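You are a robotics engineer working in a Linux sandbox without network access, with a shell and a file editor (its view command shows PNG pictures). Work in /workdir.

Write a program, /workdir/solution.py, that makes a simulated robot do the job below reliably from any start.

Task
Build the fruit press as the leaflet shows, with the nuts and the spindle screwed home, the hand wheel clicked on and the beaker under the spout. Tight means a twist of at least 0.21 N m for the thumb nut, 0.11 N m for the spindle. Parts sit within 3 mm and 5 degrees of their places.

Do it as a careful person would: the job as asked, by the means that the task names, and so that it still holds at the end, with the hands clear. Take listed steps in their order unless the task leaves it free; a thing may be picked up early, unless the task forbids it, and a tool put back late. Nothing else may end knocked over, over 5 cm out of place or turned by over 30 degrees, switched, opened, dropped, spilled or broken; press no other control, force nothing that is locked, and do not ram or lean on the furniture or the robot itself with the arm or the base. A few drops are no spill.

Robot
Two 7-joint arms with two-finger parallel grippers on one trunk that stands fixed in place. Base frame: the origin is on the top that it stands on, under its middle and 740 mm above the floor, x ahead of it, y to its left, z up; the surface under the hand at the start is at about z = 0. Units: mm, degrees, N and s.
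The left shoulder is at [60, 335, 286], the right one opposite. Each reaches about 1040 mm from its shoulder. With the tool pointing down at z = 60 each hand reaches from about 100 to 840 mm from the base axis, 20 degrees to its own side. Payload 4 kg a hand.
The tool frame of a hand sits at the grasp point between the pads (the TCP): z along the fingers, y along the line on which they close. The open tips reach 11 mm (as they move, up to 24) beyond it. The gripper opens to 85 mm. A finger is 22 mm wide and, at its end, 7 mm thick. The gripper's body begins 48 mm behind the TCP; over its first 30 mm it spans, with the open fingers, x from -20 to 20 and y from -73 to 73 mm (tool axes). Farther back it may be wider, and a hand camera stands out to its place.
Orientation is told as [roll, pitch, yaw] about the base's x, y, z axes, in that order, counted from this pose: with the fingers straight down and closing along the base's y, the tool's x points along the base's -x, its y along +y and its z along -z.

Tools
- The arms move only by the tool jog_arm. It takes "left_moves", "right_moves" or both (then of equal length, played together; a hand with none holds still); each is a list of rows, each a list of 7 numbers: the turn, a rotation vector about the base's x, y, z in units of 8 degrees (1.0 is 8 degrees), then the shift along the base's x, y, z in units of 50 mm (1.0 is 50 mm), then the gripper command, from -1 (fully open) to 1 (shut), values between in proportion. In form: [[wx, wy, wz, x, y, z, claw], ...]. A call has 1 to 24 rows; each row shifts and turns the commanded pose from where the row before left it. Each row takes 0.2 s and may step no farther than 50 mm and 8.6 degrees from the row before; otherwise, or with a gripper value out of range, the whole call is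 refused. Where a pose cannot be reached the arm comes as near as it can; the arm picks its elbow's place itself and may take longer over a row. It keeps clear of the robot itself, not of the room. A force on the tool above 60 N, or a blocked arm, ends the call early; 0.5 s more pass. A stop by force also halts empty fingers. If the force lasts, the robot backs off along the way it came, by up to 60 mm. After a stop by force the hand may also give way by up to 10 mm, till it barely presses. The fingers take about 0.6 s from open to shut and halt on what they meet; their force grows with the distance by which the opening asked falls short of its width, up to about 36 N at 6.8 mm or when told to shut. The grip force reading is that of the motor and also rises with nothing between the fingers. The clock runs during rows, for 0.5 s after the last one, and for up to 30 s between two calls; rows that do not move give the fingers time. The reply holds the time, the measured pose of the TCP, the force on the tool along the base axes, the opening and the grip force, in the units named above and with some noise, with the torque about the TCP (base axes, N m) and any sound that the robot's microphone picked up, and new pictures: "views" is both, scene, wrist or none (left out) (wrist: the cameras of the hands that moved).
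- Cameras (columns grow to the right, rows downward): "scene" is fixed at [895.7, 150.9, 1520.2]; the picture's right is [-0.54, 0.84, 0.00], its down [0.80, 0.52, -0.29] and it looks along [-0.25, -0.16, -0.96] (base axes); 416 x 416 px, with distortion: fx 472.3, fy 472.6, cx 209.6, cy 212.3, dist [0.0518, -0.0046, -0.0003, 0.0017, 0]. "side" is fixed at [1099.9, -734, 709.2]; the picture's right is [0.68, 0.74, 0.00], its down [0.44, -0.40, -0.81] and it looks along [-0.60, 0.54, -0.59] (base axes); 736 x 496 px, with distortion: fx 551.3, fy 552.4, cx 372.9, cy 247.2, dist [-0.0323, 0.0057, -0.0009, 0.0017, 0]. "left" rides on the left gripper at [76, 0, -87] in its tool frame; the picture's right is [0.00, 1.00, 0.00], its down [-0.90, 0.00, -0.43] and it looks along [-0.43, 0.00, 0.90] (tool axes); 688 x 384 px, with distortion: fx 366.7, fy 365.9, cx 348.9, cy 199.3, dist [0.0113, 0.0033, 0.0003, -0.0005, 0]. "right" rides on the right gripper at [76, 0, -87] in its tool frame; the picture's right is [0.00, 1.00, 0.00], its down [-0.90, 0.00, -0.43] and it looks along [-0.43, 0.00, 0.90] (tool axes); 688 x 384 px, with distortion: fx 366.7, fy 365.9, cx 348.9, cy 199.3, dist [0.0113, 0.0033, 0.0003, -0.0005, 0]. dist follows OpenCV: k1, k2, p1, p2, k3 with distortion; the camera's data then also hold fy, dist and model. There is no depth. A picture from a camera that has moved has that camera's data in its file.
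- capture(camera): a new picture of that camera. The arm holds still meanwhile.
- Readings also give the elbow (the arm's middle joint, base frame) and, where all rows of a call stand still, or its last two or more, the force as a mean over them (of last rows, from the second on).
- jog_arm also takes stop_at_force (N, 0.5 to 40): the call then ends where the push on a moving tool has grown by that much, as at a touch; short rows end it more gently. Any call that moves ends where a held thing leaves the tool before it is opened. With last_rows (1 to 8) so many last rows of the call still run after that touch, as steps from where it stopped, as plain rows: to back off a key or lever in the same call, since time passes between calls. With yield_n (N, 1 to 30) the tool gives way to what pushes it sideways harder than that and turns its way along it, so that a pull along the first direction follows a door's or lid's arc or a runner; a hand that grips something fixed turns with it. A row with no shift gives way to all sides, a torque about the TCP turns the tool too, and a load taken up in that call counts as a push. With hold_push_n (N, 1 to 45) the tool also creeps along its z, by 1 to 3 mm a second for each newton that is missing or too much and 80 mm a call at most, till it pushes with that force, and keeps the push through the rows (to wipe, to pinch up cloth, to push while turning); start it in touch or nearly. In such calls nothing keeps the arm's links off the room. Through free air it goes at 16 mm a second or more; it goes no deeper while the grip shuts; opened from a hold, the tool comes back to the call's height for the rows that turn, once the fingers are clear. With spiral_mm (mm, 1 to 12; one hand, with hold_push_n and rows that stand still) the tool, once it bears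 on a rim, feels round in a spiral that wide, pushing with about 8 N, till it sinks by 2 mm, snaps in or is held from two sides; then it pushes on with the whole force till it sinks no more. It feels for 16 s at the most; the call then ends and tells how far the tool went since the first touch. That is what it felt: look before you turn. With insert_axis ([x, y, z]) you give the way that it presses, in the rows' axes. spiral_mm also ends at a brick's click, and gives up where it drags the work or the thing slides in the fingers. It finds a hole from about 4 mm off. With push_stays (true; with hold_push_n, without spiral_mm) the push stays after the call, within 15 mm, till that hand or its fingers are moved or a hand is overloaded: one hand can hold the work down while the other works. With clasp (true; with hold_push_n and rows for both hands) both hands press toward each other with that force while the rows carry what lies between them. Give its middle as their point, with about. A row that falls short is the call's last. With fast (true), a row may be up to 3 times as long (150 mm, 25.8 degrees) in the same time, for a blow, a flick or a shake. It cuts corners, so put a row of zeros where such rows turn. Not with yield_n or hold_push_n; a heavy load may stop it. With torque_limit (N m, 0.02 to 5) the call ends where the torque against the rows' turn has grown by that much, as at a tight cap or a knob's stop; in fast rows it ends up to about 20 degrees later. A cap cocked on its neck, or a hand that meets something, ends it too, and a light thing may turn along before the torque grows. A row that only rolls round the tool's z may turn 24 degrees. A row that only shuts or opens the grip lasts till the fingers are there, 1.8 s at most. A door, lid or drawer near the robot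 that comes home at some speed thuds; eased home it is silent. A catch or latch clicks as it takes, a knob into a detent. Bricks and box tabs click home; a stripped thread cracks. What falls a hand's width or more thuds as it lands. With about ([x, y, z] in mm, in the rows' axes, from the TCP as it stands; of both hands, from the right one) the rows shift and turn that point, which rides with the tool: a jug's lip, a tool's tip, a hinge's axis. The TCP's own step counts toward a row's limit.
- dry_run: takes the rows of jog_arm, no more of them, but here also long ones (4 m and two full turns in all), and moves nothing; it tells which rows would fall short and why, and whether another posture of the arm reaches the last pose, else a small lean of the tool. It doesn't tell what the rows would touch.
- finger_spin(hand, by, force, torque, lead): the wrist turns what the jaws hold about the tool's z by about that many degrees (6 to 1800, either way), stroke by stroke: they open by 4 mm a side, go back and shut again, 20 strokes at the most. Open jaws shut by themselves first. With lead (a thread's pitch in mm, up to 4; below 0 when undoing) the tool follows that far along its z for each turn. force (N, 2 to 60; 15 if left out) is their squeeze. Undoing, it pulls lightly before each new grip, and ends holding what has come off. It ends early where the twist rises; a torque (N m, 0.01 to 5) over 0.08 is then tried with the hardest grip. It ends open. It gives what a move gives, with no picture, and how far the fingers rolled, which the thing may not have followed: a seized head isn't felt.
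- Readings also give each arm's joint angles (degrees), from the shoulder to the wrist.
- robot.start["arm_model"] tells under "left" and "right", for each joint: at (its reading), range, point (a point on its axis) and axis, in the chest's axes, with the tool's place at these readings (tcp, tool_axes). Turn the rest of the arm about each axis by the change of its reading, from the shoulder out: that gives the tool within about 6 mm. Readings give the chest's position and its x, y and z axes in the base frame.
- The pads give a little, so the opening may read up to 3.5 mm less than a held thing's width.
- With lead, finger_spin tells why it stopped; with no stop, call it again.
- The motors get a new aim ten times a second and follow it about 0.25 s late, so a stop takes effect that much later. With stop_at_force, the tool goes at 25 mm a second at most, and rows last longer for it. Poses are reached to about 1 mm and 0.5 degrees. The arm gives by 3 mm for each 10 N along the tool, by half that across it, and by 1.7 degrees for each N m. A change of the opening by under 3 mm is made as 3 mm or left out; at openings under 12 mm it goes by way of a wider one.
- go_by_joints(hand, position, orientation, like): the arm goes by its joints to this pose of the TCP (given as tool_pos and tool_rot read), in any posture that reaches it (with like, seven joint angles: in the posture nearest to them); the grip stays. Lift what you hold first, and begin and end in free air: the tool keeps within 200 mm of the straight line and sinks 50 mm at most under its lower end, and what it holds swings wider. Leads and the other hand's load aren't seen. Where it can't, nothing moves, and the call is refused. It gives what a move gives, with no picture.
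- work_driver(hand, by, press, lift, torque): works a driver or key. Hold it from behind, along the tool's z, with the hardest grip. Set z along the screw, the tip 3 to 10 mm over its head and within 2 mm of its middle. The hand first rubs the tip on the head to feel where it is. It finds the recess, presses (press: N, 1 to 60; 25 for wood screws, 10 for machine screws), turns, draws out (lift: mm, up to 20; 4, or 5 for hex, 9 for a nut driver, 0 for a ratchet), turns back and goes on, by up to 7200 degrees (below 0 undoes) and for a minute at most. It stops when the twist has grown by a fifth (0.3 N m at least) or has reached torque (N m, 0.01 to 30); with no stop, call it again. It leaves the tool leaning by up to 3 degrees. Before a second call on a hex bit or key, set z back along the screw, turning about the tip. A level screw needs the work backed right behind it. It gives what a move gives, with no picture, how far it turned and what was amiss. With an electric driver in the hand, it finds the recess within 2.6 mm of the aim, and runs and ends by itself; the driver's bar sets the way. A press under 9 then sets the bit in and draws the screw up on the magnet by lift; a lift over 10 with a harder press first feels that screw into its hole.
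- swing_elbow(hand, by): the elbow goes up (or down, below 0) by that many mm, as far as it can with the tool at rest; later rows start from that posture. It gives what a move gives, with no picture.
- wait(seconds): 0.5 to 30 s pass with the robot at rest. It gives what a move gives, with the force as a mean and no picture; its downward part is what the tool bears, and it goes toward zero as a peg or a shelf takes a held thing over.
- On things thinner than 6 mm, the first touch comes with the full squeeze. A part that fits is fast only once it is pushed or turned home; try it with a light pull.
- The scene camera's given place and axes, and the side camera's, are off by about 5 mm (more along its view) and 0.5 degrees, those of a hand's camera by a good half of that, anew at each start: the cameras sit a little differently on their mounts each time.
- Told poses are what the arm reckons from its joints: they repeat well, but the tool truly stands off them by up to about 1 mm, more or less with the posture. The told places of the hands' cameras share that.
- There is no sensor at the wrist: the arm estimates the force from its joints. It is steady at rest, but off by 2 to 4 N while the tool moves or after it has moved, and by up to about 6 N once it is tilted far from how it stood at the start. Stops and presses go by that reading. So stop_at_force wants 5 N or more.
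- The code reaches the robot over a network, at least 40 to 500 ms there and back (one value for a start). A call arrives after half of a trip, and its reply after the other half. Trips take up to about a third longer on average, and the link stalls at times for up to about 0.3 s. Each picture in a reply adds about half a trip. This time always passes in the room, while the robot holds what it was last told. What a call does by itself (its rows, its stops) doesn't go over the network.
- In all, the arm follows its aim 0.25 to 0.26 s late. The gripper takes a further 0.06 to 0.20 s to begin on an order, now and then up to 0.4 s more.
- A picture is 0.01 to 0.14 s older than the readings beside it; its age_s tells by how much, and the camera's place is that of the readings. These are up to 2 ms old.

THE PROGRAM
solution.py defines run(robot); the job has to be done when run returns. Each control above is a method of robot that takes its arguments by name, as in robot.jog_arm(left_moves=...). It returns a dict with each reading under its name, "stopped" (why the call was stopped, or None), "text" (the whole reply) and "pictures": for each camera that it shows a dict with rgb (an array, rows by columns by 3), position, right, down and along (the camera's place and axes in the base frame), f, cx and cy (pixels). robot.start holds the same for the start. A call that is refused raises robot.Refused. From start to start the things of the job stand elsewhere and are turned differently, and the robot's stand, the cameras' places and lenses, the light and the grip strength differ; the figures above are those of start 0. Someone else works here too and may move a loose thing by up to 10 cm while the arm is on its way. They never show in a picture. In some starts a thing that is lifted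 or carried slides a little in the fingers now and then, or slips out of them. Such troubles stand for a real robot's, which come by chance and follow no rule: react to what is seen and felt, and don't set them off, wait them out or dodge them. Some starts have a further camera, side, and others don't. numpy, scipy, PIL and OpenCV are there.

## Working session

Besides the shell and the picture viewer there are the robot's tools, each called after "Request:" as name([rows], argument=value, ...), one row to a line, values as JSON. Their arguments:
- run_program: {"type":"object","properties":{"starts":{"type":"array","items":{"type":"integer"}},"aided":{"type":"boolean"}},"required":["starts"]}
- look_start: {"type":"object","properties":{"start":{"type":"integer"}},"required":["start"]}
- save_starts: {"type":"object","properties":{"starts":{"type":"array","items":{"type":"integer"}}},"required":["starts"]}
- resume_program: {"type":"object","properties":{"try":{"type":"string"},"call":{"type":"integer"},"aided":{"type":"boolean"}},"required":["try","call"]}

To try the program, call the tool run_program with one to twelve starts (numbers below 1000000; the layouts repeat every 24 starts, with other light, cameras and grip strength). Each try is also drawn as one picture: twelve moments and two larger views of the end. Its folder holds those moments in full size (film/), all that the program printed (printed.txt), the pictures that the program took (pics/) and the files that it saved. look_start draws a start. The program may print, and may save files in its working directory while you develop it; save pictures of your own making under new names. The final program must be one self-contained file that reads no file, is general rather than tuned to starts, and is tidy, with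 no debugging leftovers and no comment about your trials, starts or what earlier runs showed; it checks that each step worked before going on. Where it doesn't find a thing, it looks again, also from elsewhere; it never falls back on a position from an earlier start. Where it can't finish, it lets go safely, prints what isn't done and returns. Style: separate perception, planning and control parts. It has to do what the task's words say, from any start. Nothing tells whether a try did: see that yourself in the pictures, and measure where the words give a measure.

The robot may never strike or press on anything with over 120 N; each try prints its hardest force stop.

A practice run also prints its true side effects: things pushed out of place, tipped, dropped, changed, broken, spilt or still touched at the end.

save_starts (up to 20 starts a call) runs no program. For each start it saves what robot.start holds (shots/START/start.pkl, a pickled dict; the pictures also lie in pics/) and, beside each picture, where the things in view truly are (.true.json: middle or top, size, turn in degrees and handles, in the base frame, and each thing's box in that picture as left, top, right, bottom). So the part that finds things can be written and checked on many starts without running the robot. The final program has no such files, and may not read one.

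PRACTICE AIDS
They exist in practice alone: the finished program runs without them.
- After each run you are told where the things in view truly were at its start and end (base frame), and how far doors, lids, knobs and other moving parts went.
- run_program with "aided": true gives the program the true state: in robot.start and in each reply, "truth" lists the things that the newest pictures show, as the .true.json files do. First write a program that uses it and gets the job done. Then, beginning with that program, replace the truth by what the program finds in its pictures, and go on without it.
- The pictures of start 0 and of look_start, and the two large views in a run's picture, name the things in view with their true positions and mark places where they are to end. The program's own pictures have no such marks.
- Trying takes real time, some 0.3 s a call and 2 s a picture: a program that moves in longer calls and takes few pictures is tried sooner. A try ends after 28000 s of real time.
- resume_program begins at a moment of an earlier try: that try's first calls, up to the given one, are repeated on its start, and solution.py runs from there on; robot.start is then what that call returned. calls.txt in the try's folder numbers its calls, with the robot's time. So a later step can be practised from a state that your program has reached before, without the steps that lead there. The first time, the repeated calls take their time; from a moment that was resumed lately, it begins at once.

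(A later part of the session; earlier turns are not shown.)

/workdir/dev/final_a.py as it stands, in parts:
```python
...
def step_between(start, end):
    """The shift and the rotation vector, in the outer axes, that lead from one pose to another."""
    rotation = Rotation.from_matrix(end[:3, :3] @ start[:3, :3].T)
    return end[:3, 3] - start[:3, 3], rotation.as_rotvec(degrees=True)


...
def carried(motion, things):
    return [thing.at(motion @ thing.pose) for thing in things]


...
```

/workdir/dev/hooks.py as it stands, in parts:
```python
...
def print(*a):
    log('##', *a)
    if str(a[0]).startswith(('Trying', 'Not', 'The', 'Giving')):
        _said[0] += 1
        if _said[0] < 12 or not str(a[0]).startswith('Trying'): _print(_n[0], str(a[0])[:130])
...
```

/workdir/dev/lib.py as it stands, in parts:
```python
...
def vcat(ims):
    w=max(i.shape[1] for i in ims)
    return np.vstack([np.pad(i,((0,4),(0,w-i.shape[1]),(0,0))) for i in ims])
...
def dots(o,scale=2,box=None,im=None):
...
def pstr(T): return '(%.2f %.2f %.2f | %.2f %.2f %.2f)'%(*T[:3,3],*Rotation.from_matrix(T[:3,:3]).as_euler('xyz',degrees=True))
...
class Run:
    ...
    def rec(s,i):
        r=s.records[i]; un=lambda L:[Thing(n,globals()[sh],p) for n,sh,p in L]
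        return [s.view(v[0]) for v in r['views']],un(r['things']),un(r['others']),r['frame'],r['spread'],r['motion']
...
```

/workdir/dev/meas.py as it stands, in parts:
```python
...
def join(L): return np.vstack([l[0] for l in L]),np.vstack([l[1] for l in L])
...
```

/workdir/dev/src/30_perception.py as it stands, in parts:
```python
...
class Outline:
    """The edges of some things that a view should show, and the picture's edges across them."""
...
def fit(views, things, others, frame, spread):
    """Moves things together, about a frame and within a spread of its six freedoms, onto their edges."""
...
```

```bash
cd /workdir/runs; for d in 016* 018* 020* 021* 023*; do [ -f $d/log.txt ] && awk -v d=$d '/^==== step 11 beam TRANSFER/{on=1} /^==== step 12/{on=0} on&&/basex12/{s=s" | "$4" "$5" "$6" "$7" "$8" "$9" "$10" "$11" "$12" "$13" "$14} on&&/^## (touched|pushed|groped)/{s=s" "$2" "$3} END{print d, s}' $d/log.txt | cut -c1-250; done
```

```text
016_start72  | sup 0.65 ext 384 d[ 0.3 0.1 -0. ] [0. 0. touched True
016_start73  | sup 0.67 ext 385 d[0.1 0.1 0. ] [0. 0. 0.4] touched False
016_start74  | sup 0.70 ext 392 d[0.2 0.3 0. ] [ 0. 0. touched True
016_start75  | sup 0.65 ext 376 d[-0.2 -0.3 0. ] [ 0. 0. touched True pushed 0.5
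016_start76  | sup 0.57 ext 390 d[-0.3 -0.4 0. ] [0. 0. 0.1] touched False
016_start77  | sup 0.65 ext 389 d[ 0.5 0.2 -0. ] [ 0. touched False
016_start78  | sup 0.70 ext 390 d[-0.4 0.2 0. ] [ 0. 0. touched True pushed 0.1
016_start79  | sup 0.66 ext 351 d[0.3 0. 0. ] [0. 0. 0.2] touched False
016_start80  | sup 0.64 ext 365 d[ 0.1 -0.3 0. ] [0. 0. touched True
016_start81  | sup 0.66 ext 396 d[-0.2 -0.1 0. ] [ 0. 0. touched True
016_start82  | sup 0.73 ext 394 d[0.6 0.2 0. ] [ 0. 0. touched False
016_start83  | sup 0.68 ext 408 d[-0.3 -0.1 0. ] [0. 0. 0.] touched True
018_start84  | sup 0.71 ext 372 d[-0. -0.1 0. ] [ 0. 0. touched True
018_start85  | sup 0.69 ext 404 d[-0.1 0. 0. ] [ 0. 0. touched False
018_start86  | sup 0.75 ext 381 d[0. 0.3 0. ] [0. 0. 0.] touched True
018_start87  | sup 0.59 ext 387 d[-0.3 -0.7 0. ] [0. 0. 0.2] touched True
018_start88  | sup 0.68 ext 386 d[0.1 0.3 0. ] [ 0. 0. touched False
018_start89  | sup 0.68 ext 389 d[0.4 0.2 0. ] [0. 0. 0.3] touched True
018_start90  | sup 0.62 ext 393 d[-0.1 0. 0. ] [0. 0. 0.1] touched False
018_start91  | sup 0.70 ext 364 d[ 0.2 -0.6 0. ] [ 0. touched False
018_start92  | sup 0.71 ext 210 d[-0.1 -0. 0. ] [0. 0. 0.3] touched False
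018_start94  | sup 0.68 ext 255 d[0.3 0.1 0. ] [0. 0. 0.4] touched True pushed -0.1
018_start95  | sup 0.64 ext 394 d[-0.2 -0.6 0. ] [0. 0. 0.1] touched False
018_start96  | sup 0.63 ext 355 d[ 0.5 -0.3 0. ] [0. 0. touched True pushed 1.6
020_start100  | sup 0.65 ext 419 d[0.2 0.6 0. ] [ 0. 0. touched -1.1
020_start101  | sup 0.71 ext 401 d[ 0.2 -0.2 0. ] [0. 0. touched 0.4
020_start102  | sup 0.59 ext 400 d[ 0.5 0.4 -0. ] [0. 0. touched -1.2
020_start103  | sup 0.66 ext 386 d[ 0.7 -0.9 0. ] [0. 0. touched -0.8
020_start104  | sup 0.75 ext 347 d[-0.1 -0.1 -0. ] [0. 0. 0.1] touched -0.6
020_start105  | sup 0.73 ext 395 d[-0.1 -0.1 -0. ] [0. 0. 0.1] touched -0.2
020_start106  | sup 0.72 ext 393 d[0.2 0. 0. ] [ 0. 0. touched -2.8 | sup 0.49 ext 975 d[-0.5 -0.3 0. ] [0. 0. 0.1] | sup 0.48 ext 805 d[-0. 0.3 0. ] [0. 0. 0.] | sup 0.49 ext 805 d[0.1 0. 0. ] [0. 0. 0.] | sup 0.48 ext 806 d[-0.1 -0. 0. ] [ 0. 0. | 
020_start107  | sup 0.67 ext 384 d[-0.2 -0.1 0. ] [0. 0. 0.] touched -0.9
020_start120  | sup 0.66 ext 381 d[0.2 0.5 0. ] [ 0. 0. touched -0.5
020_start97  | sup 0.66 ext 360 d[-0.3 0.4 0. ] [0. 0. 0.2] touched -0.3
020_start98  | sup 0.78 ext 378 d[-0.1 0.3 -0. ] [ 0. 0. touched -0.2
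020_start99  | sup 0.71 ext 177 d[0.5 0. 0. ] [ 0. 0. touched -0.0
021_start108  | sup 0.67 ext 404 d[0.2 0.1 0. ] [0. 0. 0.1] touched -1.6
021_start109  | sup 0.66 ext 274 d[-0.1 -0.7 0. ] [ 0. 0. touched -0.6
021_start110  | sup 0.73 ext 368 d[ 0.1 -0.7 0. ] [0. 0. touched 0.7
021_start111  | sup 0.64 ext 359 d[-0.2 0.4 0. ] [0. 0. 0.1] touched -0.6
021_start112  | sup 0.69 ext 417 d[ 0.3 -0.3 0. ] [ 0. touched -0.9
021_start113  | sup 0.62 ext 410 d[0.4 0. 0. ] [0. 0. 0.] touched 30.3 pushed 1.4
021_start114  | sup 0.69 ext 400 d[ 0.4 0. -0. ] [ 0. touched 0.1
021_start115  | sup 0.56 ext 403 d[ 0.2 -0.1 0. ] [0. 0. touched 1.1
021_start116  | sup 0.71 ext 189 d[ 0.2 -0.4 0. ] [ 0. touched 0.0
021_start117  | sup 0.65 ext 369 d[ 0.1 -0.1 0. ] [0. 0. touched -0.5
021_start118  | sup 0.70 ext 181 d[0.5 0.5 0. ] [ 0. 0. touched -0.4
021_start119  | sup 0.70 ext 380 d[-0.4 -0.1 0. ] [0. 0. 0.2] touched -0.0
023_start133  | sup 0.64 ext 415 d[-0. 0.4 0. ] [ 0. 0. touched -0.9
023_start134  | sup 0.71 ext 366 d[ 0.2 -0.3 -0. ] [0. 0. touched 0.7
023_start135  | sup 0.63 ext 370 d[-0. 0. 0.] [ 0. 0. -0.1] touched -0.2
023_start136  | sup 0.65 ext 406 d[0.1 0. 0. ] [0. 0. 0.1] touched -0.6
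023_start137  | sup 0.74 ext 389 d[ 0.6 -0.1 -0. ] [ 0. touched 20.2 pushed 19.3 | sup 0.71 ext 422 d[0.1 0.1 0. ] [0. 0. 0.1] touched -0.7
023_start138  | sup 0.61 ext 367 d[0.1 0.1 0. ] [0. 0. 0.3] touched -0.9
023_start139  | sup 0.58 ext 358 d[-0.1 -0.2 0. ] [0. 0. 0.] touched -2.1
023_start140  | sup 0.66 ext 260 d[ 0.7 -2.3 -0. ] [ 0. touched 20.6 pushed 20.7 | sup 0.67 ext 662 d[-2. 1.9 -0. ] [0. 0. 0.3] | sup 0.64 ext 355 d[ 0.7 -1.6 0. ] [ 0. touched 29.5 pushed 29.5 | sup 0.63 ext 359 d[-0.1 0.1 0. ] [0. 0. 0.] touched 29
023_start141 
023_start142  | sup 0.66 ext 230 d[-0.6 -0.1 0. ] [0. 0. 1.4] touched 29.8 pushed 29.8 | sup 0.66 ext 229 d[ 0. -0.2 0. ] [0. 0. touched 29.9 pushed 29.9 groped 20.3 | sup 0.68 ext 673 d[0.4 0.2 0. ] [ 0. 0. | sup 0.63 ext 343 d[-0.5 0. 0. ] [0. 0. 1
023_start143  | sup 0.72 ext 390 d[-0.1 -0.3 0. ] [ 0. 0. touched 0.6
023_start144  | sup 0.63 ext 382 d[ 0.2 -0.3 0. ] [0. 0. touched 0.9
```

```bash
cd /workdir/dev; cat > t80.py <<'E'
from lib import *
import sys
R=Run(sys.argv[1]); i=int(sys.argv[2])
V,T,O,fr,sp,mo=R.rec(i)
print(sp,pstr(mo),[o.name for o in O])
a=dots(Outline(V[0],T,O,4),2); b=dots(Outline(V[0],carried(mo,T),O,4),2)
cv2.imwrite('/workdir/tmp/a.png',vcat([a,b]))
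E
OMP_NUM_THREADS=1 python3 t80.py 023_start140 176; grep -n "basex12" /workdir/runs/023_start142*/log.txt | cut -c1-170 | head; grep -n "DROP\|Trying\|hunt beam" /workdir/runs/023_start142*/log.txt | cut -c1-150 | head -20
```

```text
(1.5, 1.5, 0.0, 0, 0, np.float64(0.8725185633236439)) (-3.45 8.03 -0.00 | 0.00 0.00 -1.06) ['rack', 'beam', 'block', 'beaker', 'wheel', 'nut', 'nut', 'spindle', 'leaflet']
450:   fit#135 v232 basex12 sup 0.68 ext 961 d[-0.   0.6  0. ] [0.  0.  0.1] -> [535.  252.3  -0. ] 5.0 mid[564.7 255.  123.5]
476:   fit#146 v246 basex12 sup 0.66 ext 230 d[-0.6 -0.1  0. ] [0.  0.  1.4] -> [534.4 251.5  -0. ] 6.4 mid[564.1 254.8 123.5]
488:   fit#148 v254 basex12 sup 0.66 ext 229 d[ 0.  -0.2  0. ] [0. 0. 0.] -> [534.5 251.3  -0. ] 6.4 mid[564.2 254.7 123.5]
518:   fit#150 v271 basex12 sup 0.68 ext 673 d[0.4 0.2 0. ] [ 0.   0.  -1.4] -> [534.7 252.4  -0. ] 5.0 mid[564.5 255.  123.5]
542:   fit#160 v284 basex12 sup 0.63 ext 343 d[-0.5  0.   0. ] [0.  0.  1.2] -> [534.3 251.7  -0. ] 6.2 mid[564.  254.9 123.5]
570:   fit#162 v300 basex12 sup 0.66 ext 666 d[-0.2 -0.1  0. ] [ 0.   0.  -1.5] -> [534.  252.3  -0. ] 4.7 mid[563.8 254.8 123.5]
593:   fit#172 v312 basex12 sup 0.63 ext 342 d[-0.   0.1  0. ] [0.  0.  1.2] -> [534.  251.8  -0. ] 5.9 mid[563.7 254.8 123.5]
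605:   fit#174 v320 basex12 sup 0.62 ext 360 d[-0.  -0.4  0. ] [ 0.   0.  -0.1] -> [534.  251.4  -0. ] 5.8 mid[563.7 254.4 123.5]
107:DROPS [10, 15, 16] jam 0
431:DROP plunger [535.3 251.9 264.8]
432:## Trying again, as the left arm was stopped: a drop was injected.
500:## Trying again, as the left arm was stopped: stopped in row 2 (left hand): the held thing left the tool; the commanded pose is now the measured o
517:## hunt beam 502 [535. 253. 225.] 180
552:## Trying again, as the left arm was stopped: stopped in row 1 (left hand): the held thing left the tool; the commanded pose is now the measured o
569:## hunt beam 521 [534. 253. 225.] 1
617:## Trying again, as the left arm was stopped: stopped in row 3 (left hand): the held thing left the tool; the commanded pose is now the measured o
634:## hunt beam 518 [534. 251. 225.] 1
760:DROP wheel [552.3 323.1 320.5]
761:## Trying again, as the left arm was stopped: a drop was injected.
1094:DROP beaker [678.6 265.1 117.5]
1095:## Trying again, as the left arm was stopped: a drop was injected.
```

View /workdir/tmp/a.png

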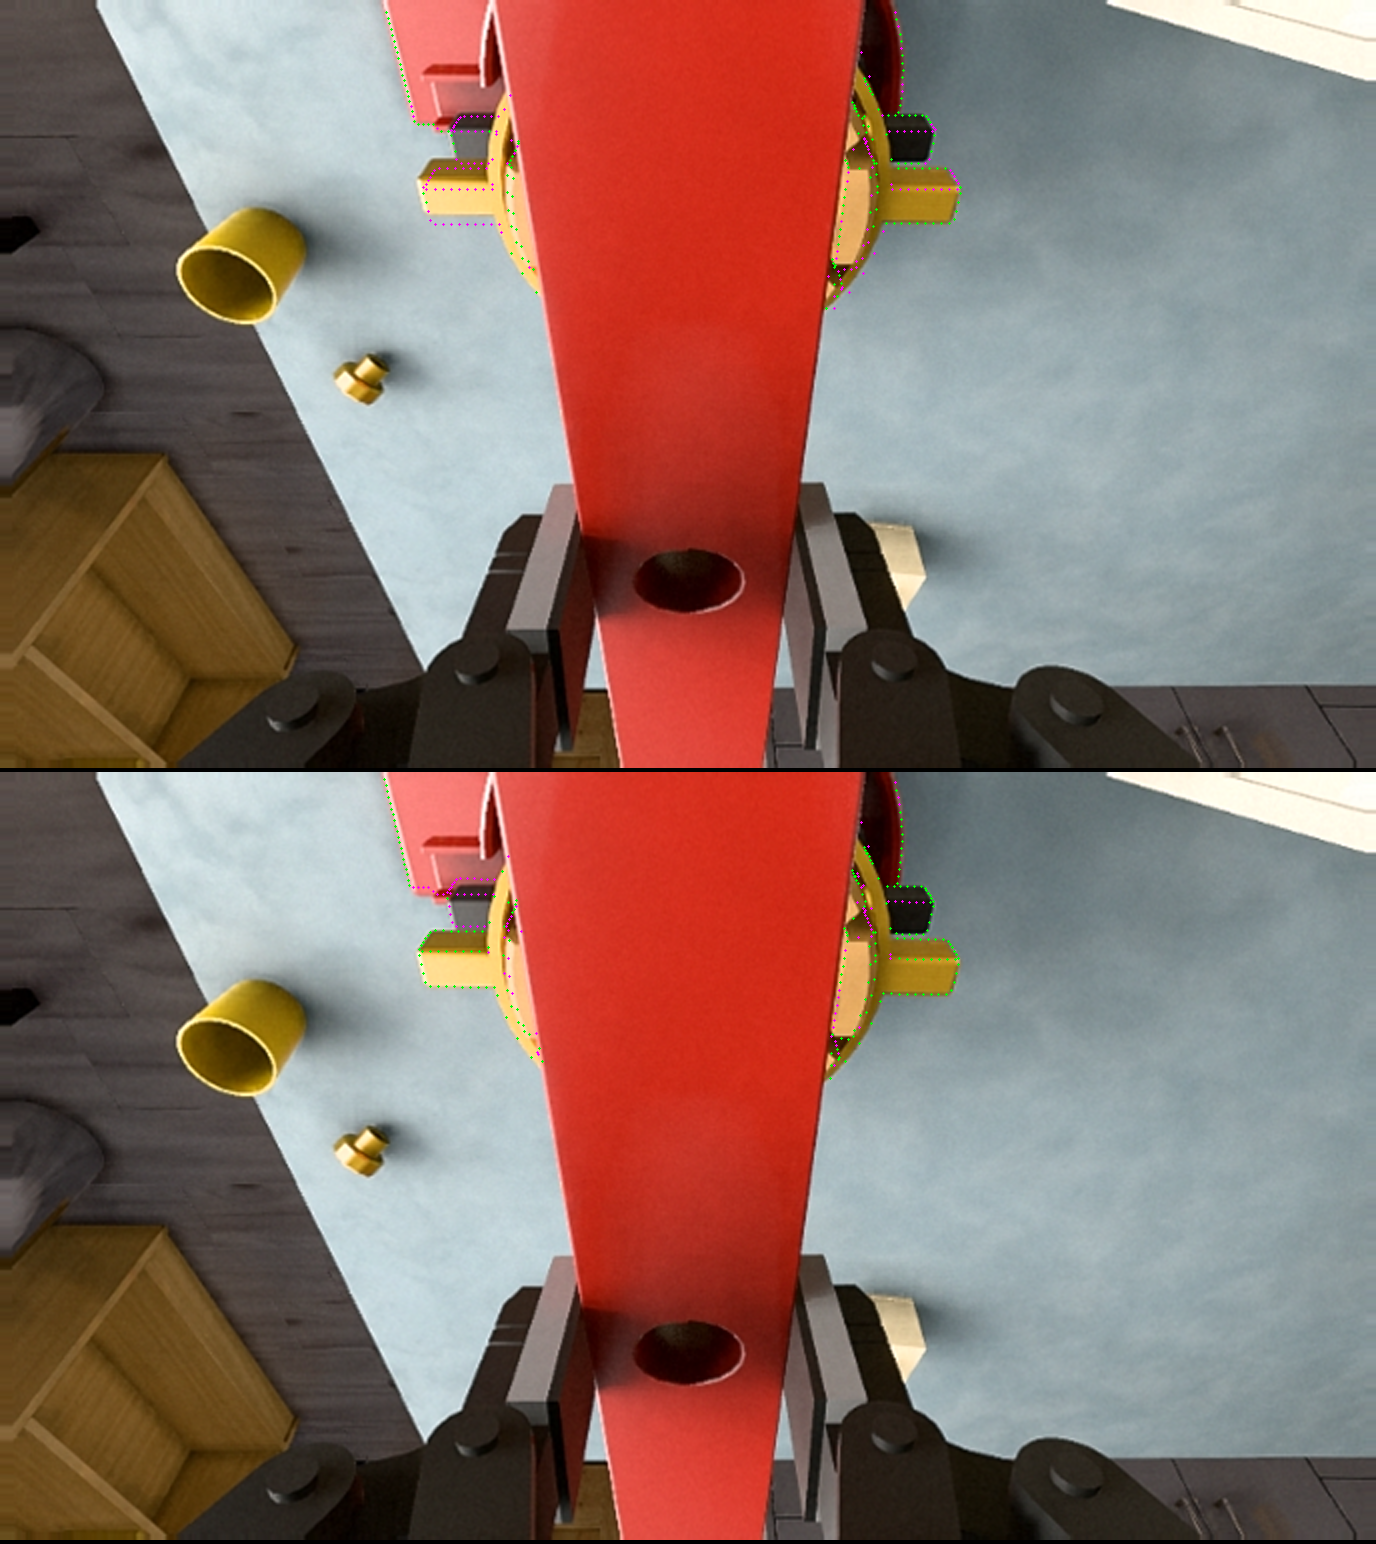

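```bash
cd /workdir/dev; cat > t81.py <<'E'
from lib import *
import sys
rows=[]
for d in sorted(glob.glob('/workdir/runs/02[013]_*')+glob.glob('/workdir/runs/018_*')):
    if not os.path.exists(d+'/dump.pkl'): continue
    R=Run(os.path.basename(d))
    ids=[i for i,r in enumerate(R.records) if r['things'][0][0]=='base' and len(r['things'])==12 and r['spread'][0]==1.5]
    for i in ids[:1]:
        V,T,O,fr,sp,mo=R.rec(i); out=[]
        for keep,spin in ((lambda t:True,sp[5]),(lambda t:t.name=='base',sp[5]),(lambda t:t.name=='base',.25),(lambda t:t.name in('base','stave'),.25),(lambda t:True,.15)):
            f=fit(V,[t for t in T if keep(t)],O+[t for t in T if not keep(t)],fr,(1.5,1.5,0,0,0,spin))
            P=T[0].pose; o,r=step_between(P,f.motion@P); o=P[:3,:3].T@o
            out+= [f.support,f.extent,o[0],o[1],r[2]]
        rows.append(out); print(os.path.basename(d)[-12:],' | '.join('%.2f %3d %5.1f %5.1f %5.2f'%tuple(out[k:k+5]) for k in range(0,len(out),5)),flush=True)
rows=np.array(rows); print(rows.mean(0).reshape(-1,5)); print(rows.std(0).reshape(-1,5))
E
OMP_NUM_THREADS=1 timeout 550 python3 t81.py
```

```text
018_start84 0.71 373  -0.0  -0.0 -0.16 | 0.78 125  -0.9  -0.4  0.15 | 0.78 125  -0.9  -0.3  0.12 | 0.69 219  -0.1   0.5 -0.28 | 0.71 372   0.0  -0.0 -0.10
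018_start85 0.69 405  -0.1   0.2 -0.28 | 0.79 140  -0.3   0.3 -0.32 | 0.78 142  -0.3   0.3 -0.29 | 0.70 265  -0.2   0.1 -0.26 | 0.69 403  -0.1   0.2 -0.24
018_start86 0.75 381   0.0   0.3  0.02 | 0.82 136  -0.4   0.1  0.09 | 0.81 136  -0.3   0.1  0.08 | 0.76 241  -0.1   0.4 -0.07 | 0.75 381   0.0   0.3  0.01
018_start87 0.59 387  -0.3  -0.8  0.17 | 0.70 121   0.5   0.4 -0.02 | 0.70 121   0.5   0.4 -0.02 | 0.58 230   0.4   0.2  0.12 | 0.59 387  -0.3  -0.8  0.12
018_start88 0.68 388   0.1   0.5 -0.41 | 0.73 138  -0.6  -0.1 -0.12 | 0.73 138  -0.7  -0.1 -0.09 | 0.64 250  -0.0   0.2 -0.29 | 0.67 389   0.1   0.4 -0.33
018_start89 0.68 389   0.4   0.1  0.28 | 0.83 124  -0.4   1.6 -0.30 | 0.83 124  -0.4   1.5 -0.23 | 0.68 230  -0.0   0.9 -0.03 | 0.68 389   0.4   0.1  0.23
018_start90 0.62 395  -0.1  -0.1  0.13 | 0.76 136   0.4   0.8 -0.36 | 0.76 136   0.3   0.7 -0.30 | 0.64 254   0.0   0.3 -0.13 | 0.62 395  -0.1  -0.0  0.10
018_start91 0.70 365   0.2  -0.6 -0.02 | 0.88 102   0.1  -0.3 -0.18 | 0.87 102   0.0  -0.4 -0.15 | 0.73 226   0.1  -0.7 -0.17 | 0.70 364   0.2  -0.6 -0.01
018_start92 0.71 210  -0.1  -0.2  0.35 | 0.89  21  -0.7   0.5 -0.18 | 0.86  22  -0.8   0.1 -0.05 | 0.67  50  -0.5   0.1 -0.03 | 0.71 207  -0.1  -0.2  0.30
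018_start94 0.68 254   0.3  -0.1  0.38 | 0.86  44   0.8  -0.6  0.47 | 0.82  44   0.7   0.1  0.08 | 0.69  83   0.9  -2.0  0.07 | 0.67 255   0.4  -0.1  0.30
018_start95 0.64 395  -0.1  -0.7  0.09 | 0.68 124   0.5  -0.9  0.22 | 0.69 124   0.6  -0.8  0.15 | 0.60 233   0.3  -0.4  0.11 | 0.64 395  -0.2  -0.7  0.06
018_start96 0.63 355   0.5  -0.5  0.44 | 0.81 115   0.3   1.0 -0.25 | 0.80 113   0.3   0.8 -0.17 | 0.70 213   0.2   0.6 -0.09 | 0.62 355   0.5  -0.4  0.28
020_start100 0.65 419   0.2   0.6 -0.04 | 0.76 141   0.3   1.0 -0.02 | 0.76 141   0.3   0.9 -0.02 | 0.66 265   0.0   0.8  0.08 | 0.65 419   0.2   0.6  0.02
020_start101 0.71 400   0.2  -0.2  0.08 | 0.85 131   0.2   0.5 -0.29 | 0.85 131   0.1   0.5 -0.24 | 0.73 255  -0.0   0.1 -0.13 | 0.71 401   0.2  -0.2  0.07
020_start102 0.59 402   0.5   0.3  0.27 | 0.74 138   0.8   1.6 -0.31 | 0.73 138   0.7   1.5 -0.25 | 0.59 266   0.2   0.8 -0.01 | 0.59 402   0.6   0.3  0.23
020_start103 0.66 387   0.7  -0.9  0.10 | 0.83 121   0.3   0.7 -0.48 | 0.81 122   0.2   0.6 -0.37 | 0.68 230   0.5  -0.1 -0.07 | 0.66 387   0.7  -0.9  0.07
020_start104 0.75 348  -0.1  -0.1  0.07 | 0.84  95  -0.2  -0.3  0.11 | 0.83  97  -0.2  -0.2  0.05 | 0.74 198  -0.1   0.1 -0.00 | 0.75 348  -0.1  -0.1  0.06
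020_start105 0.73 398  -0.1  -0.1  0.08 | 0.82 133  -0.6   0.7 -0.31 | 0.82 135  -0.6   0.6 -0.27 | 0.69 255  -0.3  -0.2  0.04 | 0.73 396  -0.1  -0.1  0.08
020_start106 0.71 396   0.2   0.0 -0.00 | 0.74 142  -0.4   0.2 -0.03 | 0.74 142  -0.3   0.1  0.00 | 0.70 255   0.1  -0.0  0.17 | 0.71 396   0.2   0.0 -0.00
020_start107 0.67 383  -0.2  -0.2  0.02 | 0.84 121  -0.8   0.6 -0.00 | 0.84 121  -0.8   0.6 -0.00 | 0.71 230  -0.5   0.5 -0.05 | 0.67 383  -0.2  -0.1  0.02
020_start120 0.66 382   0.2   0.6 -0.15 | 0.85 123  -0.5   0.0 -0.11 | 0.85 123  -0.5  -0.0 -0.08 | 0.73 225  -0.1   0.4 -0.32 | 0.65 382   0.1   0.5 -0.09
020_start97 0.66 360  -0.3   0.3  0.15 | 0.81 113  -0.7   1.7 -0.53 | 0.75 114  -1.1   0.8 -0.16 | 0.66 217  -0.7   1.0 -0.23 | 0.66 361  -0.4   0.4  0.09
020_start98 0.78 378  -0.1   0.5 -0.29 | 0.84 139  -0.1   0.9 -0.24 | 0.84 139  -0.1   0.9 -0.22 | 0.77 239  -0.1   0.6 -0.19 | 0.78 378  -0.1   0.5 -0.26
020_start99 0.71 176   0.5   0.1 -0.24 | 0.84  11  -0.0  -0.4 -0.23 | 0.84  13  -0.1  -0.8 -0.04 | 0.68  25   0.3  -0.8 -0.01 | 0.71 176   0.5   0.1 -0.20
021_start108 0.67 404   0.2   0.1  0.09 | 0.77 137   0.3   1.3 -0.33 | 0.76 137   0.3   1.2 -0.27 | 0.66 260   0.1   0.4 -0.07 | 0.67 404   0.1   0.1  0.08
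021_start109 0.66 273  -0.1  -0.7 -0.01 | 0.88  44  -0.4   0.2 -0.00 | 0.88  44  -0.4   0.2 -0.00 | 0.63 100  -0.2   0.2  0.00 | 0.65 273  -0.1  -0.7 -0.00
021_start110 0.73 368   0.1  -0.9  0.38 | 0.82 120   0.1   0.6 -0.17 | 0.81 120   0.1   0.6 -0.13 | 0.71 221  -0.0  -0.1  0.13 | 0.74 369   0.1  -0.7  0.17
021_start111 0.64 358  -0.2   0.4  0.07 | 0.81 102  -0.3   1.6 -0.37 | 0.80 102  -0.3   1.5 -0.29 | 0.65 208  -0.3   0.9 -0.11 | 0.64 358  -0.2   0.4  0.05
021_start112 0.69 417   0.3  -0.2 -0.13 | 0.77 141  -0.0  -0.6  0.08 | 0.77 141  -0.0  -0.6  0.06 | 0.68 267   0.2  -0.1 -0.10 | 0.69 417   0.3  -0.2 -0.10
021_start113 0.62 410   0.4   0.0  0.02 | 0.67 141   0.5  -0.2  0.19 | 0.67 141   0.5  -0.2  0.15 | 0.59 268   0.1  -0.0  0.15 | 0.62 410   0.4   0.0  0.02
021_start114 0.69 398   0.4   0.0 -0.02 | 0.76 137   0.6   1.0 -0.23 | 0.76 137   0.6   1.0 -0.21 | 0.69 252   0.5   0.7 -0.08 | 0.69 398   0.4   0.0 -0.02
021_start115 0.57 403   0.2  -0.2  0.19 | 0.77 132   0.3   0.6 -0.24 | 0.77 132   0.2   0.5 -0.22 | 0.64 252   0.1   0.2 -0.09 | 0.57 403   0.2  -0.2  0.13
021_start116 0.71 188   0.2  -0.3 -0.21 | 0.80  20  -0.0   0.8 -0.32 | 0.77  20   0.2   0.3 -0.05 | 0.66  37  -0.0   0.3 -0.06 | 0.71 187   0.2  -0.3 -0.18
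021_start117 0.65 369   0.1  -0.1  0.06 | 0.75 120  -0.6   0.1  0.18 | 0.76 120  -0.5   0.2  0.13 | 0.66 215  -0.4   0.0  0.14 | 0.65 368   0.2  -0.1  0.05
021_start118 0.70 181   0.5   0.6 -0.14 | 0.74  17   0.5   0.7 -0.21 | 0.77  16   0.6  -0.6  0.04 | 0.70  29   0.6   0.3 -0.03 | 0.69 181   0.5   0.6 -0.12
021_start119 0.69 379  -0.4  -0.2  0.21 | 0.80 123  -0.3  -0.9  0.18 | 0.79 125  -0.5  -0.3 -0.08 | 0.70 225  -0.3  -0.4  0.01 | 0.69 379  -0.4  -0.2  0.16
023_start133 0.64 414  -0.0   0.4 -0.08 | 0.69 134   0.6   0.2  0.04 | 0.68 134   0.4   0.4 -0.08 | 0.60 267   0.0   0.6 -0.15 | 0.64 414   0.0   0.4 -0.06
023_start134 0.70 366   0.2  -0.4  0.19 | 0.77 120   0.3   0.5 -0.35 | 0.76 121   0.3   0.4 -0.27 | 0.68 215   0.2  -0.1 -0.08 | 0.71 366   0.2  -0.4  0.16
023_start135 0.63 370  -0.0   0.1 -0.07 | 0.78 117   0.2   0.8 -0.47 | 0.77 117   0.1   0.6 -0.38 | 0.65 217   0.0   0.4 -0.29 | 0.63 371  -0.0   0.0 -0.05
023_start136 0.65 406   0.1  -0.0  0.08 | 0.76 122   0.2   1.0 -0.31 | 0.75 122   0.2   0.9 -0.25 | 0.66 246   0.2   0.6 -0.13 | 0.66 405   0.1  -0.0  0.07
023_start137 0.74 388   0.6  -0.0 -0.13 | 0.84 137   0.3   0.4 -0.17 | 0.83 137   0.3   0.4 -0.15 | 0.77 244   0.4   0.2 -0.16 | 0.74 388   0.6   0.0 -0.11
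023_start138 0.61 367   0.1  -0.0  0.31 | 0.75 120   0.2   0.2 -0.08 | 0.75 120   0.1   0.2 -0.04 | 0.63 215   0.1   0.3 -0.10 | 0.61 367   0.1  -0.0  0.25
023_start139 0.58 358  -0.1  -0.2  0.03 | 0.73 105  -0.9  -0.5  0.27 | 0.72 105  -0.9  -0.5  0.18 | 0.55 232  -0.3  -0.4 -0.12 | 0.58 358  -0.1  -0.2  0.03
023_start140 0.66 260   0.7  -1.8 -1.06 | 0.91  44   0.7   0.4 -0.20 | 0.91  44   0.8   0.2 -0.06 | 0.67  96   0.5   0.2 -0.05 | 0.57 260   0.6  -0.7 -0.12
023_start142 0.66 229  -0.6  -0.8  1.38 | 0.86  45  -0.5  -1.0  0.56 | 0.83  45  -0.6  -0.3  0.15 | 0.76  73  -0.5  -0.2  0.15 | 0.56 229  -0.5   0.3  0.19
023_start143 0.72 390  -0.1  -0.3 -0.04 | 0.87 125  -0.4  -0.4 -0.12 | 0.87 126  -0.4  -0.4 -0.10 | 0.74 231  -0.3  -0.3 -0.18 | 0.71 390  -0.1  -0.3 -0.03
023_start144 0.64 382   0.2  -0.4  0.23 | 0.74 123   0.3  -0.4 -0.01 | 0.74 123   0.3  -0.4 -0.02 | 0.66 226   0.1  -0.4  0.01 | 0.64 381   0.2  -0.4  0.19
[[  0.67 357.95   0.11  -0.13   0.05]
 [  0.79 110.31  -0.02   0.34  -0.11]
 [  0.79 110.53  -0.04   0.28  -0.09]
 [  0.68 208.02   0.02   0.14  -0.06]
 [  0.67 357.89   0.11  -0.07   0.03]]
[[ 0.05 65.5   0.28  0.46  0.31]
 [ 0.06 37.8   0.47  0.68  0.24]
 [ 0.05 37.79  0.49  0.58  0.15]
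 [ 0.05 69.28  0.31  0.52  0.12]
 [ 0.05 65.61  0.28  0.37  0.15]]
```

```bash
cd /workdir/dev; grep -n "DROP\|LOSE\|hunt \|Trying" /workdir/runs/023_start141*/log.txt | cut -c1-150 | head -30; awk '/DROP black/{on=1} on{print; n++} n>60{exit}' /workdir/runs/023_start141*/log.txt | grep -v " jog" | cut -c1-170; cat t76.py
```

```text
107:DROPS [8, 15, 16] jam 0
360:DROP black hoop [454.9 495.7  29.3]
361:## Trying again, as the left arm was stopped: a drop was injected.
364:   LOSE black hoop [454.9 495.7  36.9]
378:## hunt black hoop 174 [453. 494.   8.] 0
387:   LOSE stave [533.1 293.  126.9]
395:## hunt stave -33 [533. 300. 126.] 3
408:## hunt stave -19 [245. 101.  35.] 124
453:## hunt stave -22 [251. -29.  25.] 109
483:## hunt stave -14 [253.  80.  56.] 105
513:## hunt stave -23 [242.  99.  27.] 63
524:   LOSE stave [547.  221.7 126.9]
526:## hunt stave 4 [532. 293. 125.] 0
538:## hunt stave -25 [534. 194. 151.] 152
551:   LOSE stave [534.3 292.6 126.9]
553:## hunt stave -24 [547. 220. 128.] 3
565:## hunt stave -25 [543. 300. 140.] 2
590:## hunt stave -17 [232. 110.  39.] 83
610:## hunt stave -30 [564. 228. 115.] 109
630:## hunt stave -32 [184. 231. 135.] 98
654:## hunt stave -29 [445. 611.  63.] 55
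699:## hunt stave -27 [243.  25.  34.] 89
720:## hunt stave -32 [ 253. 1075.   51.] 31
744:## hunt stave -20 [248.   1.  68.] 39
765:## hunt stave -25 [492.  58.  44.] 127
788:## hunt stave 0 [547. 221. 126.] 1
835:## hunt stave -6 [547. 221. 126.] 1
865:## hunt stave -36 [513. 276. 125.] 87
875:   LOSE stave [534.3 292.8 126.9]
882:## hunt stave -33 [547. 222. 127.] 180
DROP black hoop [454.9 495.7  29.3]
## Trying again, as the left arm was stopped: a drop was injected.
==== step 8 black hoop EMPTY at call 172 cpu 108
   LOSE black hoop [454.9 495.7  36.9]
==== step 8 black hoop SEARCH black hoop False at call 175 cpu 108
   fit#126 v177 leafletx1 sup 0.62 ext 380 d[7.6 7.8 0. ] [ 0.   0.  -0.7] -> [302.1  53.5   0. ] -2.6 mid[205.7  57.9 131.5]
   hunt#0
## hunt black hoop 174 [453. 494.   8.] 0
   fit#127 v181 beamx1 sup 0.68 ext 238 d[-2.1 -0.5  0. ] [ 0.  0. -0.] -> [716.7 513.    0. ] 175.6 mid[716.7 513.   10. ]
   fit#128 v181 blockx2 sup 0.50 ext 180 d[1.1 0.5 0. ] [ 0.   0.  -0.1] -> [446.7 632.9   0. ] 31.6 mid[446.7 632.9  23.6]
   fit#129 v181 beakerx1 sup 0.61 ext 59 d[-1.7  1.   0. ] [0. 0. 0.] -> [733.8 305.7   0. ] 0.0 mid[733.8 305.7  23.6]
   fit#130 v181 wheelx1 sup 0.73 ext 92 d[ 1.7 -0.3  0. ] [ 0.   0.  -0.3] -> [586.4 620.6   0. ] 26.1 mid[586.4 620.6  14.5]
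   fit#131 v179 nutx1 sup 0.61 ext 55 d[1.9 0.  0. ] [0. 0. 0.] -> [604.7 471.2   0. ] 0.0 mid[604.7 471.2  12. ]
   fit#132 v181 nutx1 sup 0.67 ext 51 d[ 2.3 -0.1  0. ] [0. 0. 0.] -> [578.2 554.6   0. ] 0.0 mid[578.2 554.6  12. ]
   fit#133 v177 stavex1 sup 0.57 ext 5 d[ 0.2  0.  -0. ] [ 0.  -0.1 -0.8] -> [554.5 260.3  76. ] 9.3 mid[554.3 260.2 126.9]
   fit#134 v177 stavex1 sup 0.35 ext 89 d[ 2.  -1.6 -0.2] [ 0.1  0.1 -0.3] -> [535.4 293.7  75.8] 54.8 mid[535.5 293.7 126.7]
   LOSE stave [533.1 293.  126.9]
   fit#135 v177 stavex1 sup 0.54 ext 112 d[-2.  -1.8 -0.2] [ 0.6 -0.2 -0.1] -> [464.4 280.4  75.8] 145.0 mid[464.9 280.7 126.7]
   fit#136 v177 stavex1 sup 0.50 ext 26 d[ 0.   1.3 -0. ] [-0.1  0.  -1.6] -> [475.7 208.7  76. ] -126.5 mid[475.9 208.8 126.9]
   fit#137 v177 stavex1 sup 0.00 ext 0 d[0. 0. 0.] [0. 0. 0.] -> [512.9 201.   76. ] -79.9 mid[512.9 201.1 126.9]
   fit#138 v177 stavex1 sup 0.53 ext 171 d[ 0.2 -2.6  0.2] [-0.1 -0.3  0.2] -> [497.7 302.4  76.2] 100.2 mid[497.6 302.  127.1]
   fit#139 v177 stavex1 sup 0.64 ext 55 d[-1.3  0.7 -0.5] [0.1 0.2 0.4] -> [455.3 241.8  75.5] -169.5 mid[455.3 241.9 126.4]
   fit#140 v177 stavex1 sup 0.00 ext 0 d[0. 0. 0.] [0. 0. 0.] -> [545.8 222.   76. ] -34.9 mid[545.7 222.1 126.9]
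   hunt#1
## hunt stave -33 [533. 300. 126.] 3
==== step 7 stave SEARCH stave False at call 183 cpu 139
   fit#141 v186 leafletx1 sup 0.75 ext 420 d[-0.1 -1.7  0. ] [0.  0.  0.5] -> [301.9  52.7   0. ] -2.1 mid[205.5  56.3 131.5]
   hunt#2
## hunt stave -19 [245. 101.  35.] 124
   fit#142 v188 basex8 sup 0.49 ext 821 d[ 1.1 -0.6  0. ] [0.  0.  0.1] -> [505.2 250.8   0. ] 10.1 mid[534.6 256.1 123.5]
   fit#143 v190 rackx1 sup 0.81 ext 128 d[4.3 0.3 0. ] [0.  0.  0.2] -> [677.5 -75.5   0. ] -2.4 mid[677.5 -75.5   9.5]
   fit#144 v192 beamx1 sup 0.75 ext 201 d[1.1 1.2 0. ] [ 0.  0. -0.] -> [715.5 511.9   0. ] 175.6 mid[715.5 511.9  10. ]
   fit#145 v190 black hoopx1 sup 0.57 ext 211 d[-1.  -1.3  0. ] [0.  0.  0.1] -> [452.1 492.6   0. ] 8.0 mid[452.1 492.6   7.6]
   fit#146 v192 brass hoopx1 sup 0.57 ext 124 d[2.6 2.1 0. ] [ 0.   0.  -0.4] -> [505.9  24.    0. ] 173.5 mid[505.9  24.    8. ]
   fit#147 v192 plungerx1 sup 0.71 ext 128 d[-2.  -3.1  0. ] [0. 0. 0.] -> [ 408.1 -107.3    0. ] 0.0 mid[ 408.1 -107.3   51. ]
   fit#148 v186 blockx2 sup 0.59 ext 126 d[-0.9  0.5  0. ] [ 0.   0.  -0.3] -> [445.7 632.9   0. ] 31.2 mid[445.7 632.9  23.6]
   fit#149 v190 beakerx1 sup 0.46 ext 67 d[-2.2  0.6  0. ] [0. 0. 0.] -> [731.7 306.3   0. ] 0.0 mid[731.7 306.3  23.6]
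   fit#150 v188 wheelx1 sup 0.79 ext 43 d[-0.8 -0.1  0. ] [0.  0.  0.1] -> [585.8 620.1   0. ] 26.3 mid[585.8 620.1  14.5]
   fit#151 v192 nutx1 sup 0.77 ext 43 d[-0.7 -0.8  0. ] [0. 0. 0.] -> [604.  470.4   0. ] 0.0 mid[604.  470.4  12. ]
   fit#152 v192 nutx1 sup 0.64 ext 47 d[-1.4 -0.4  0. ] [0. 0. 0.] -> [576.8 554.2   0. ] 0.0 mid[576.8 554.2  12. ]
   fit#153 v186 stavex1 sup 0.52 ext 265 d[-0.2  0.5 -0.4] [ 0.5 -0.6  0.4] -> [555.5 260.8  75.7] 10.5 mid[554.9 260.2 126.5]
from lib import *
import lib
jobs=[]
for d in sorted(glob.glob('/workdir/runs/0*')):
    if not os.path.exists(d+'/dump.pkl') or '106' in d: continue
    H=pickle.load(open(d+'/dump.pkl','rb')).get('hunts',[])
    jobs+=[(d.split('/')[-1],i) for i in range(min(len(H),5))]
k,n=map(int,sys.argv[1:3]); jobs=jobs[::-1]
print(len(jobs),flush=True)
for name,i in jobs[k::n]:
    try:
        R=Run(name); h,V,part=huntviews(R,i); K=[Thing(n,globals()[sh],p) for n,sh,p in h['known']]
        p0=Thing(h['part'][0],globals()[h['part'][1]],h['part'][2])
        m,P=lib.hunt(V,p0,h['colours'].astype(np.float32),K,h['place'],h['guesses'])
        m0,P0=h['result']; d=p0.shape.unlike(P,P0)
        print(name,i,p0.name,'old',round(m0),p0.at(P0).middle.round(),round(p0.at(P0).tilt),'new',round(m),p0.at(P).middle.round(),round(p0.at(P).tilt),'DIFF' if (m>0)!=(m0>0) or m>0 and d>3 else '',flush=True)
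    except Exception as e: print(name,i,'ERR',e,flush=True)
```

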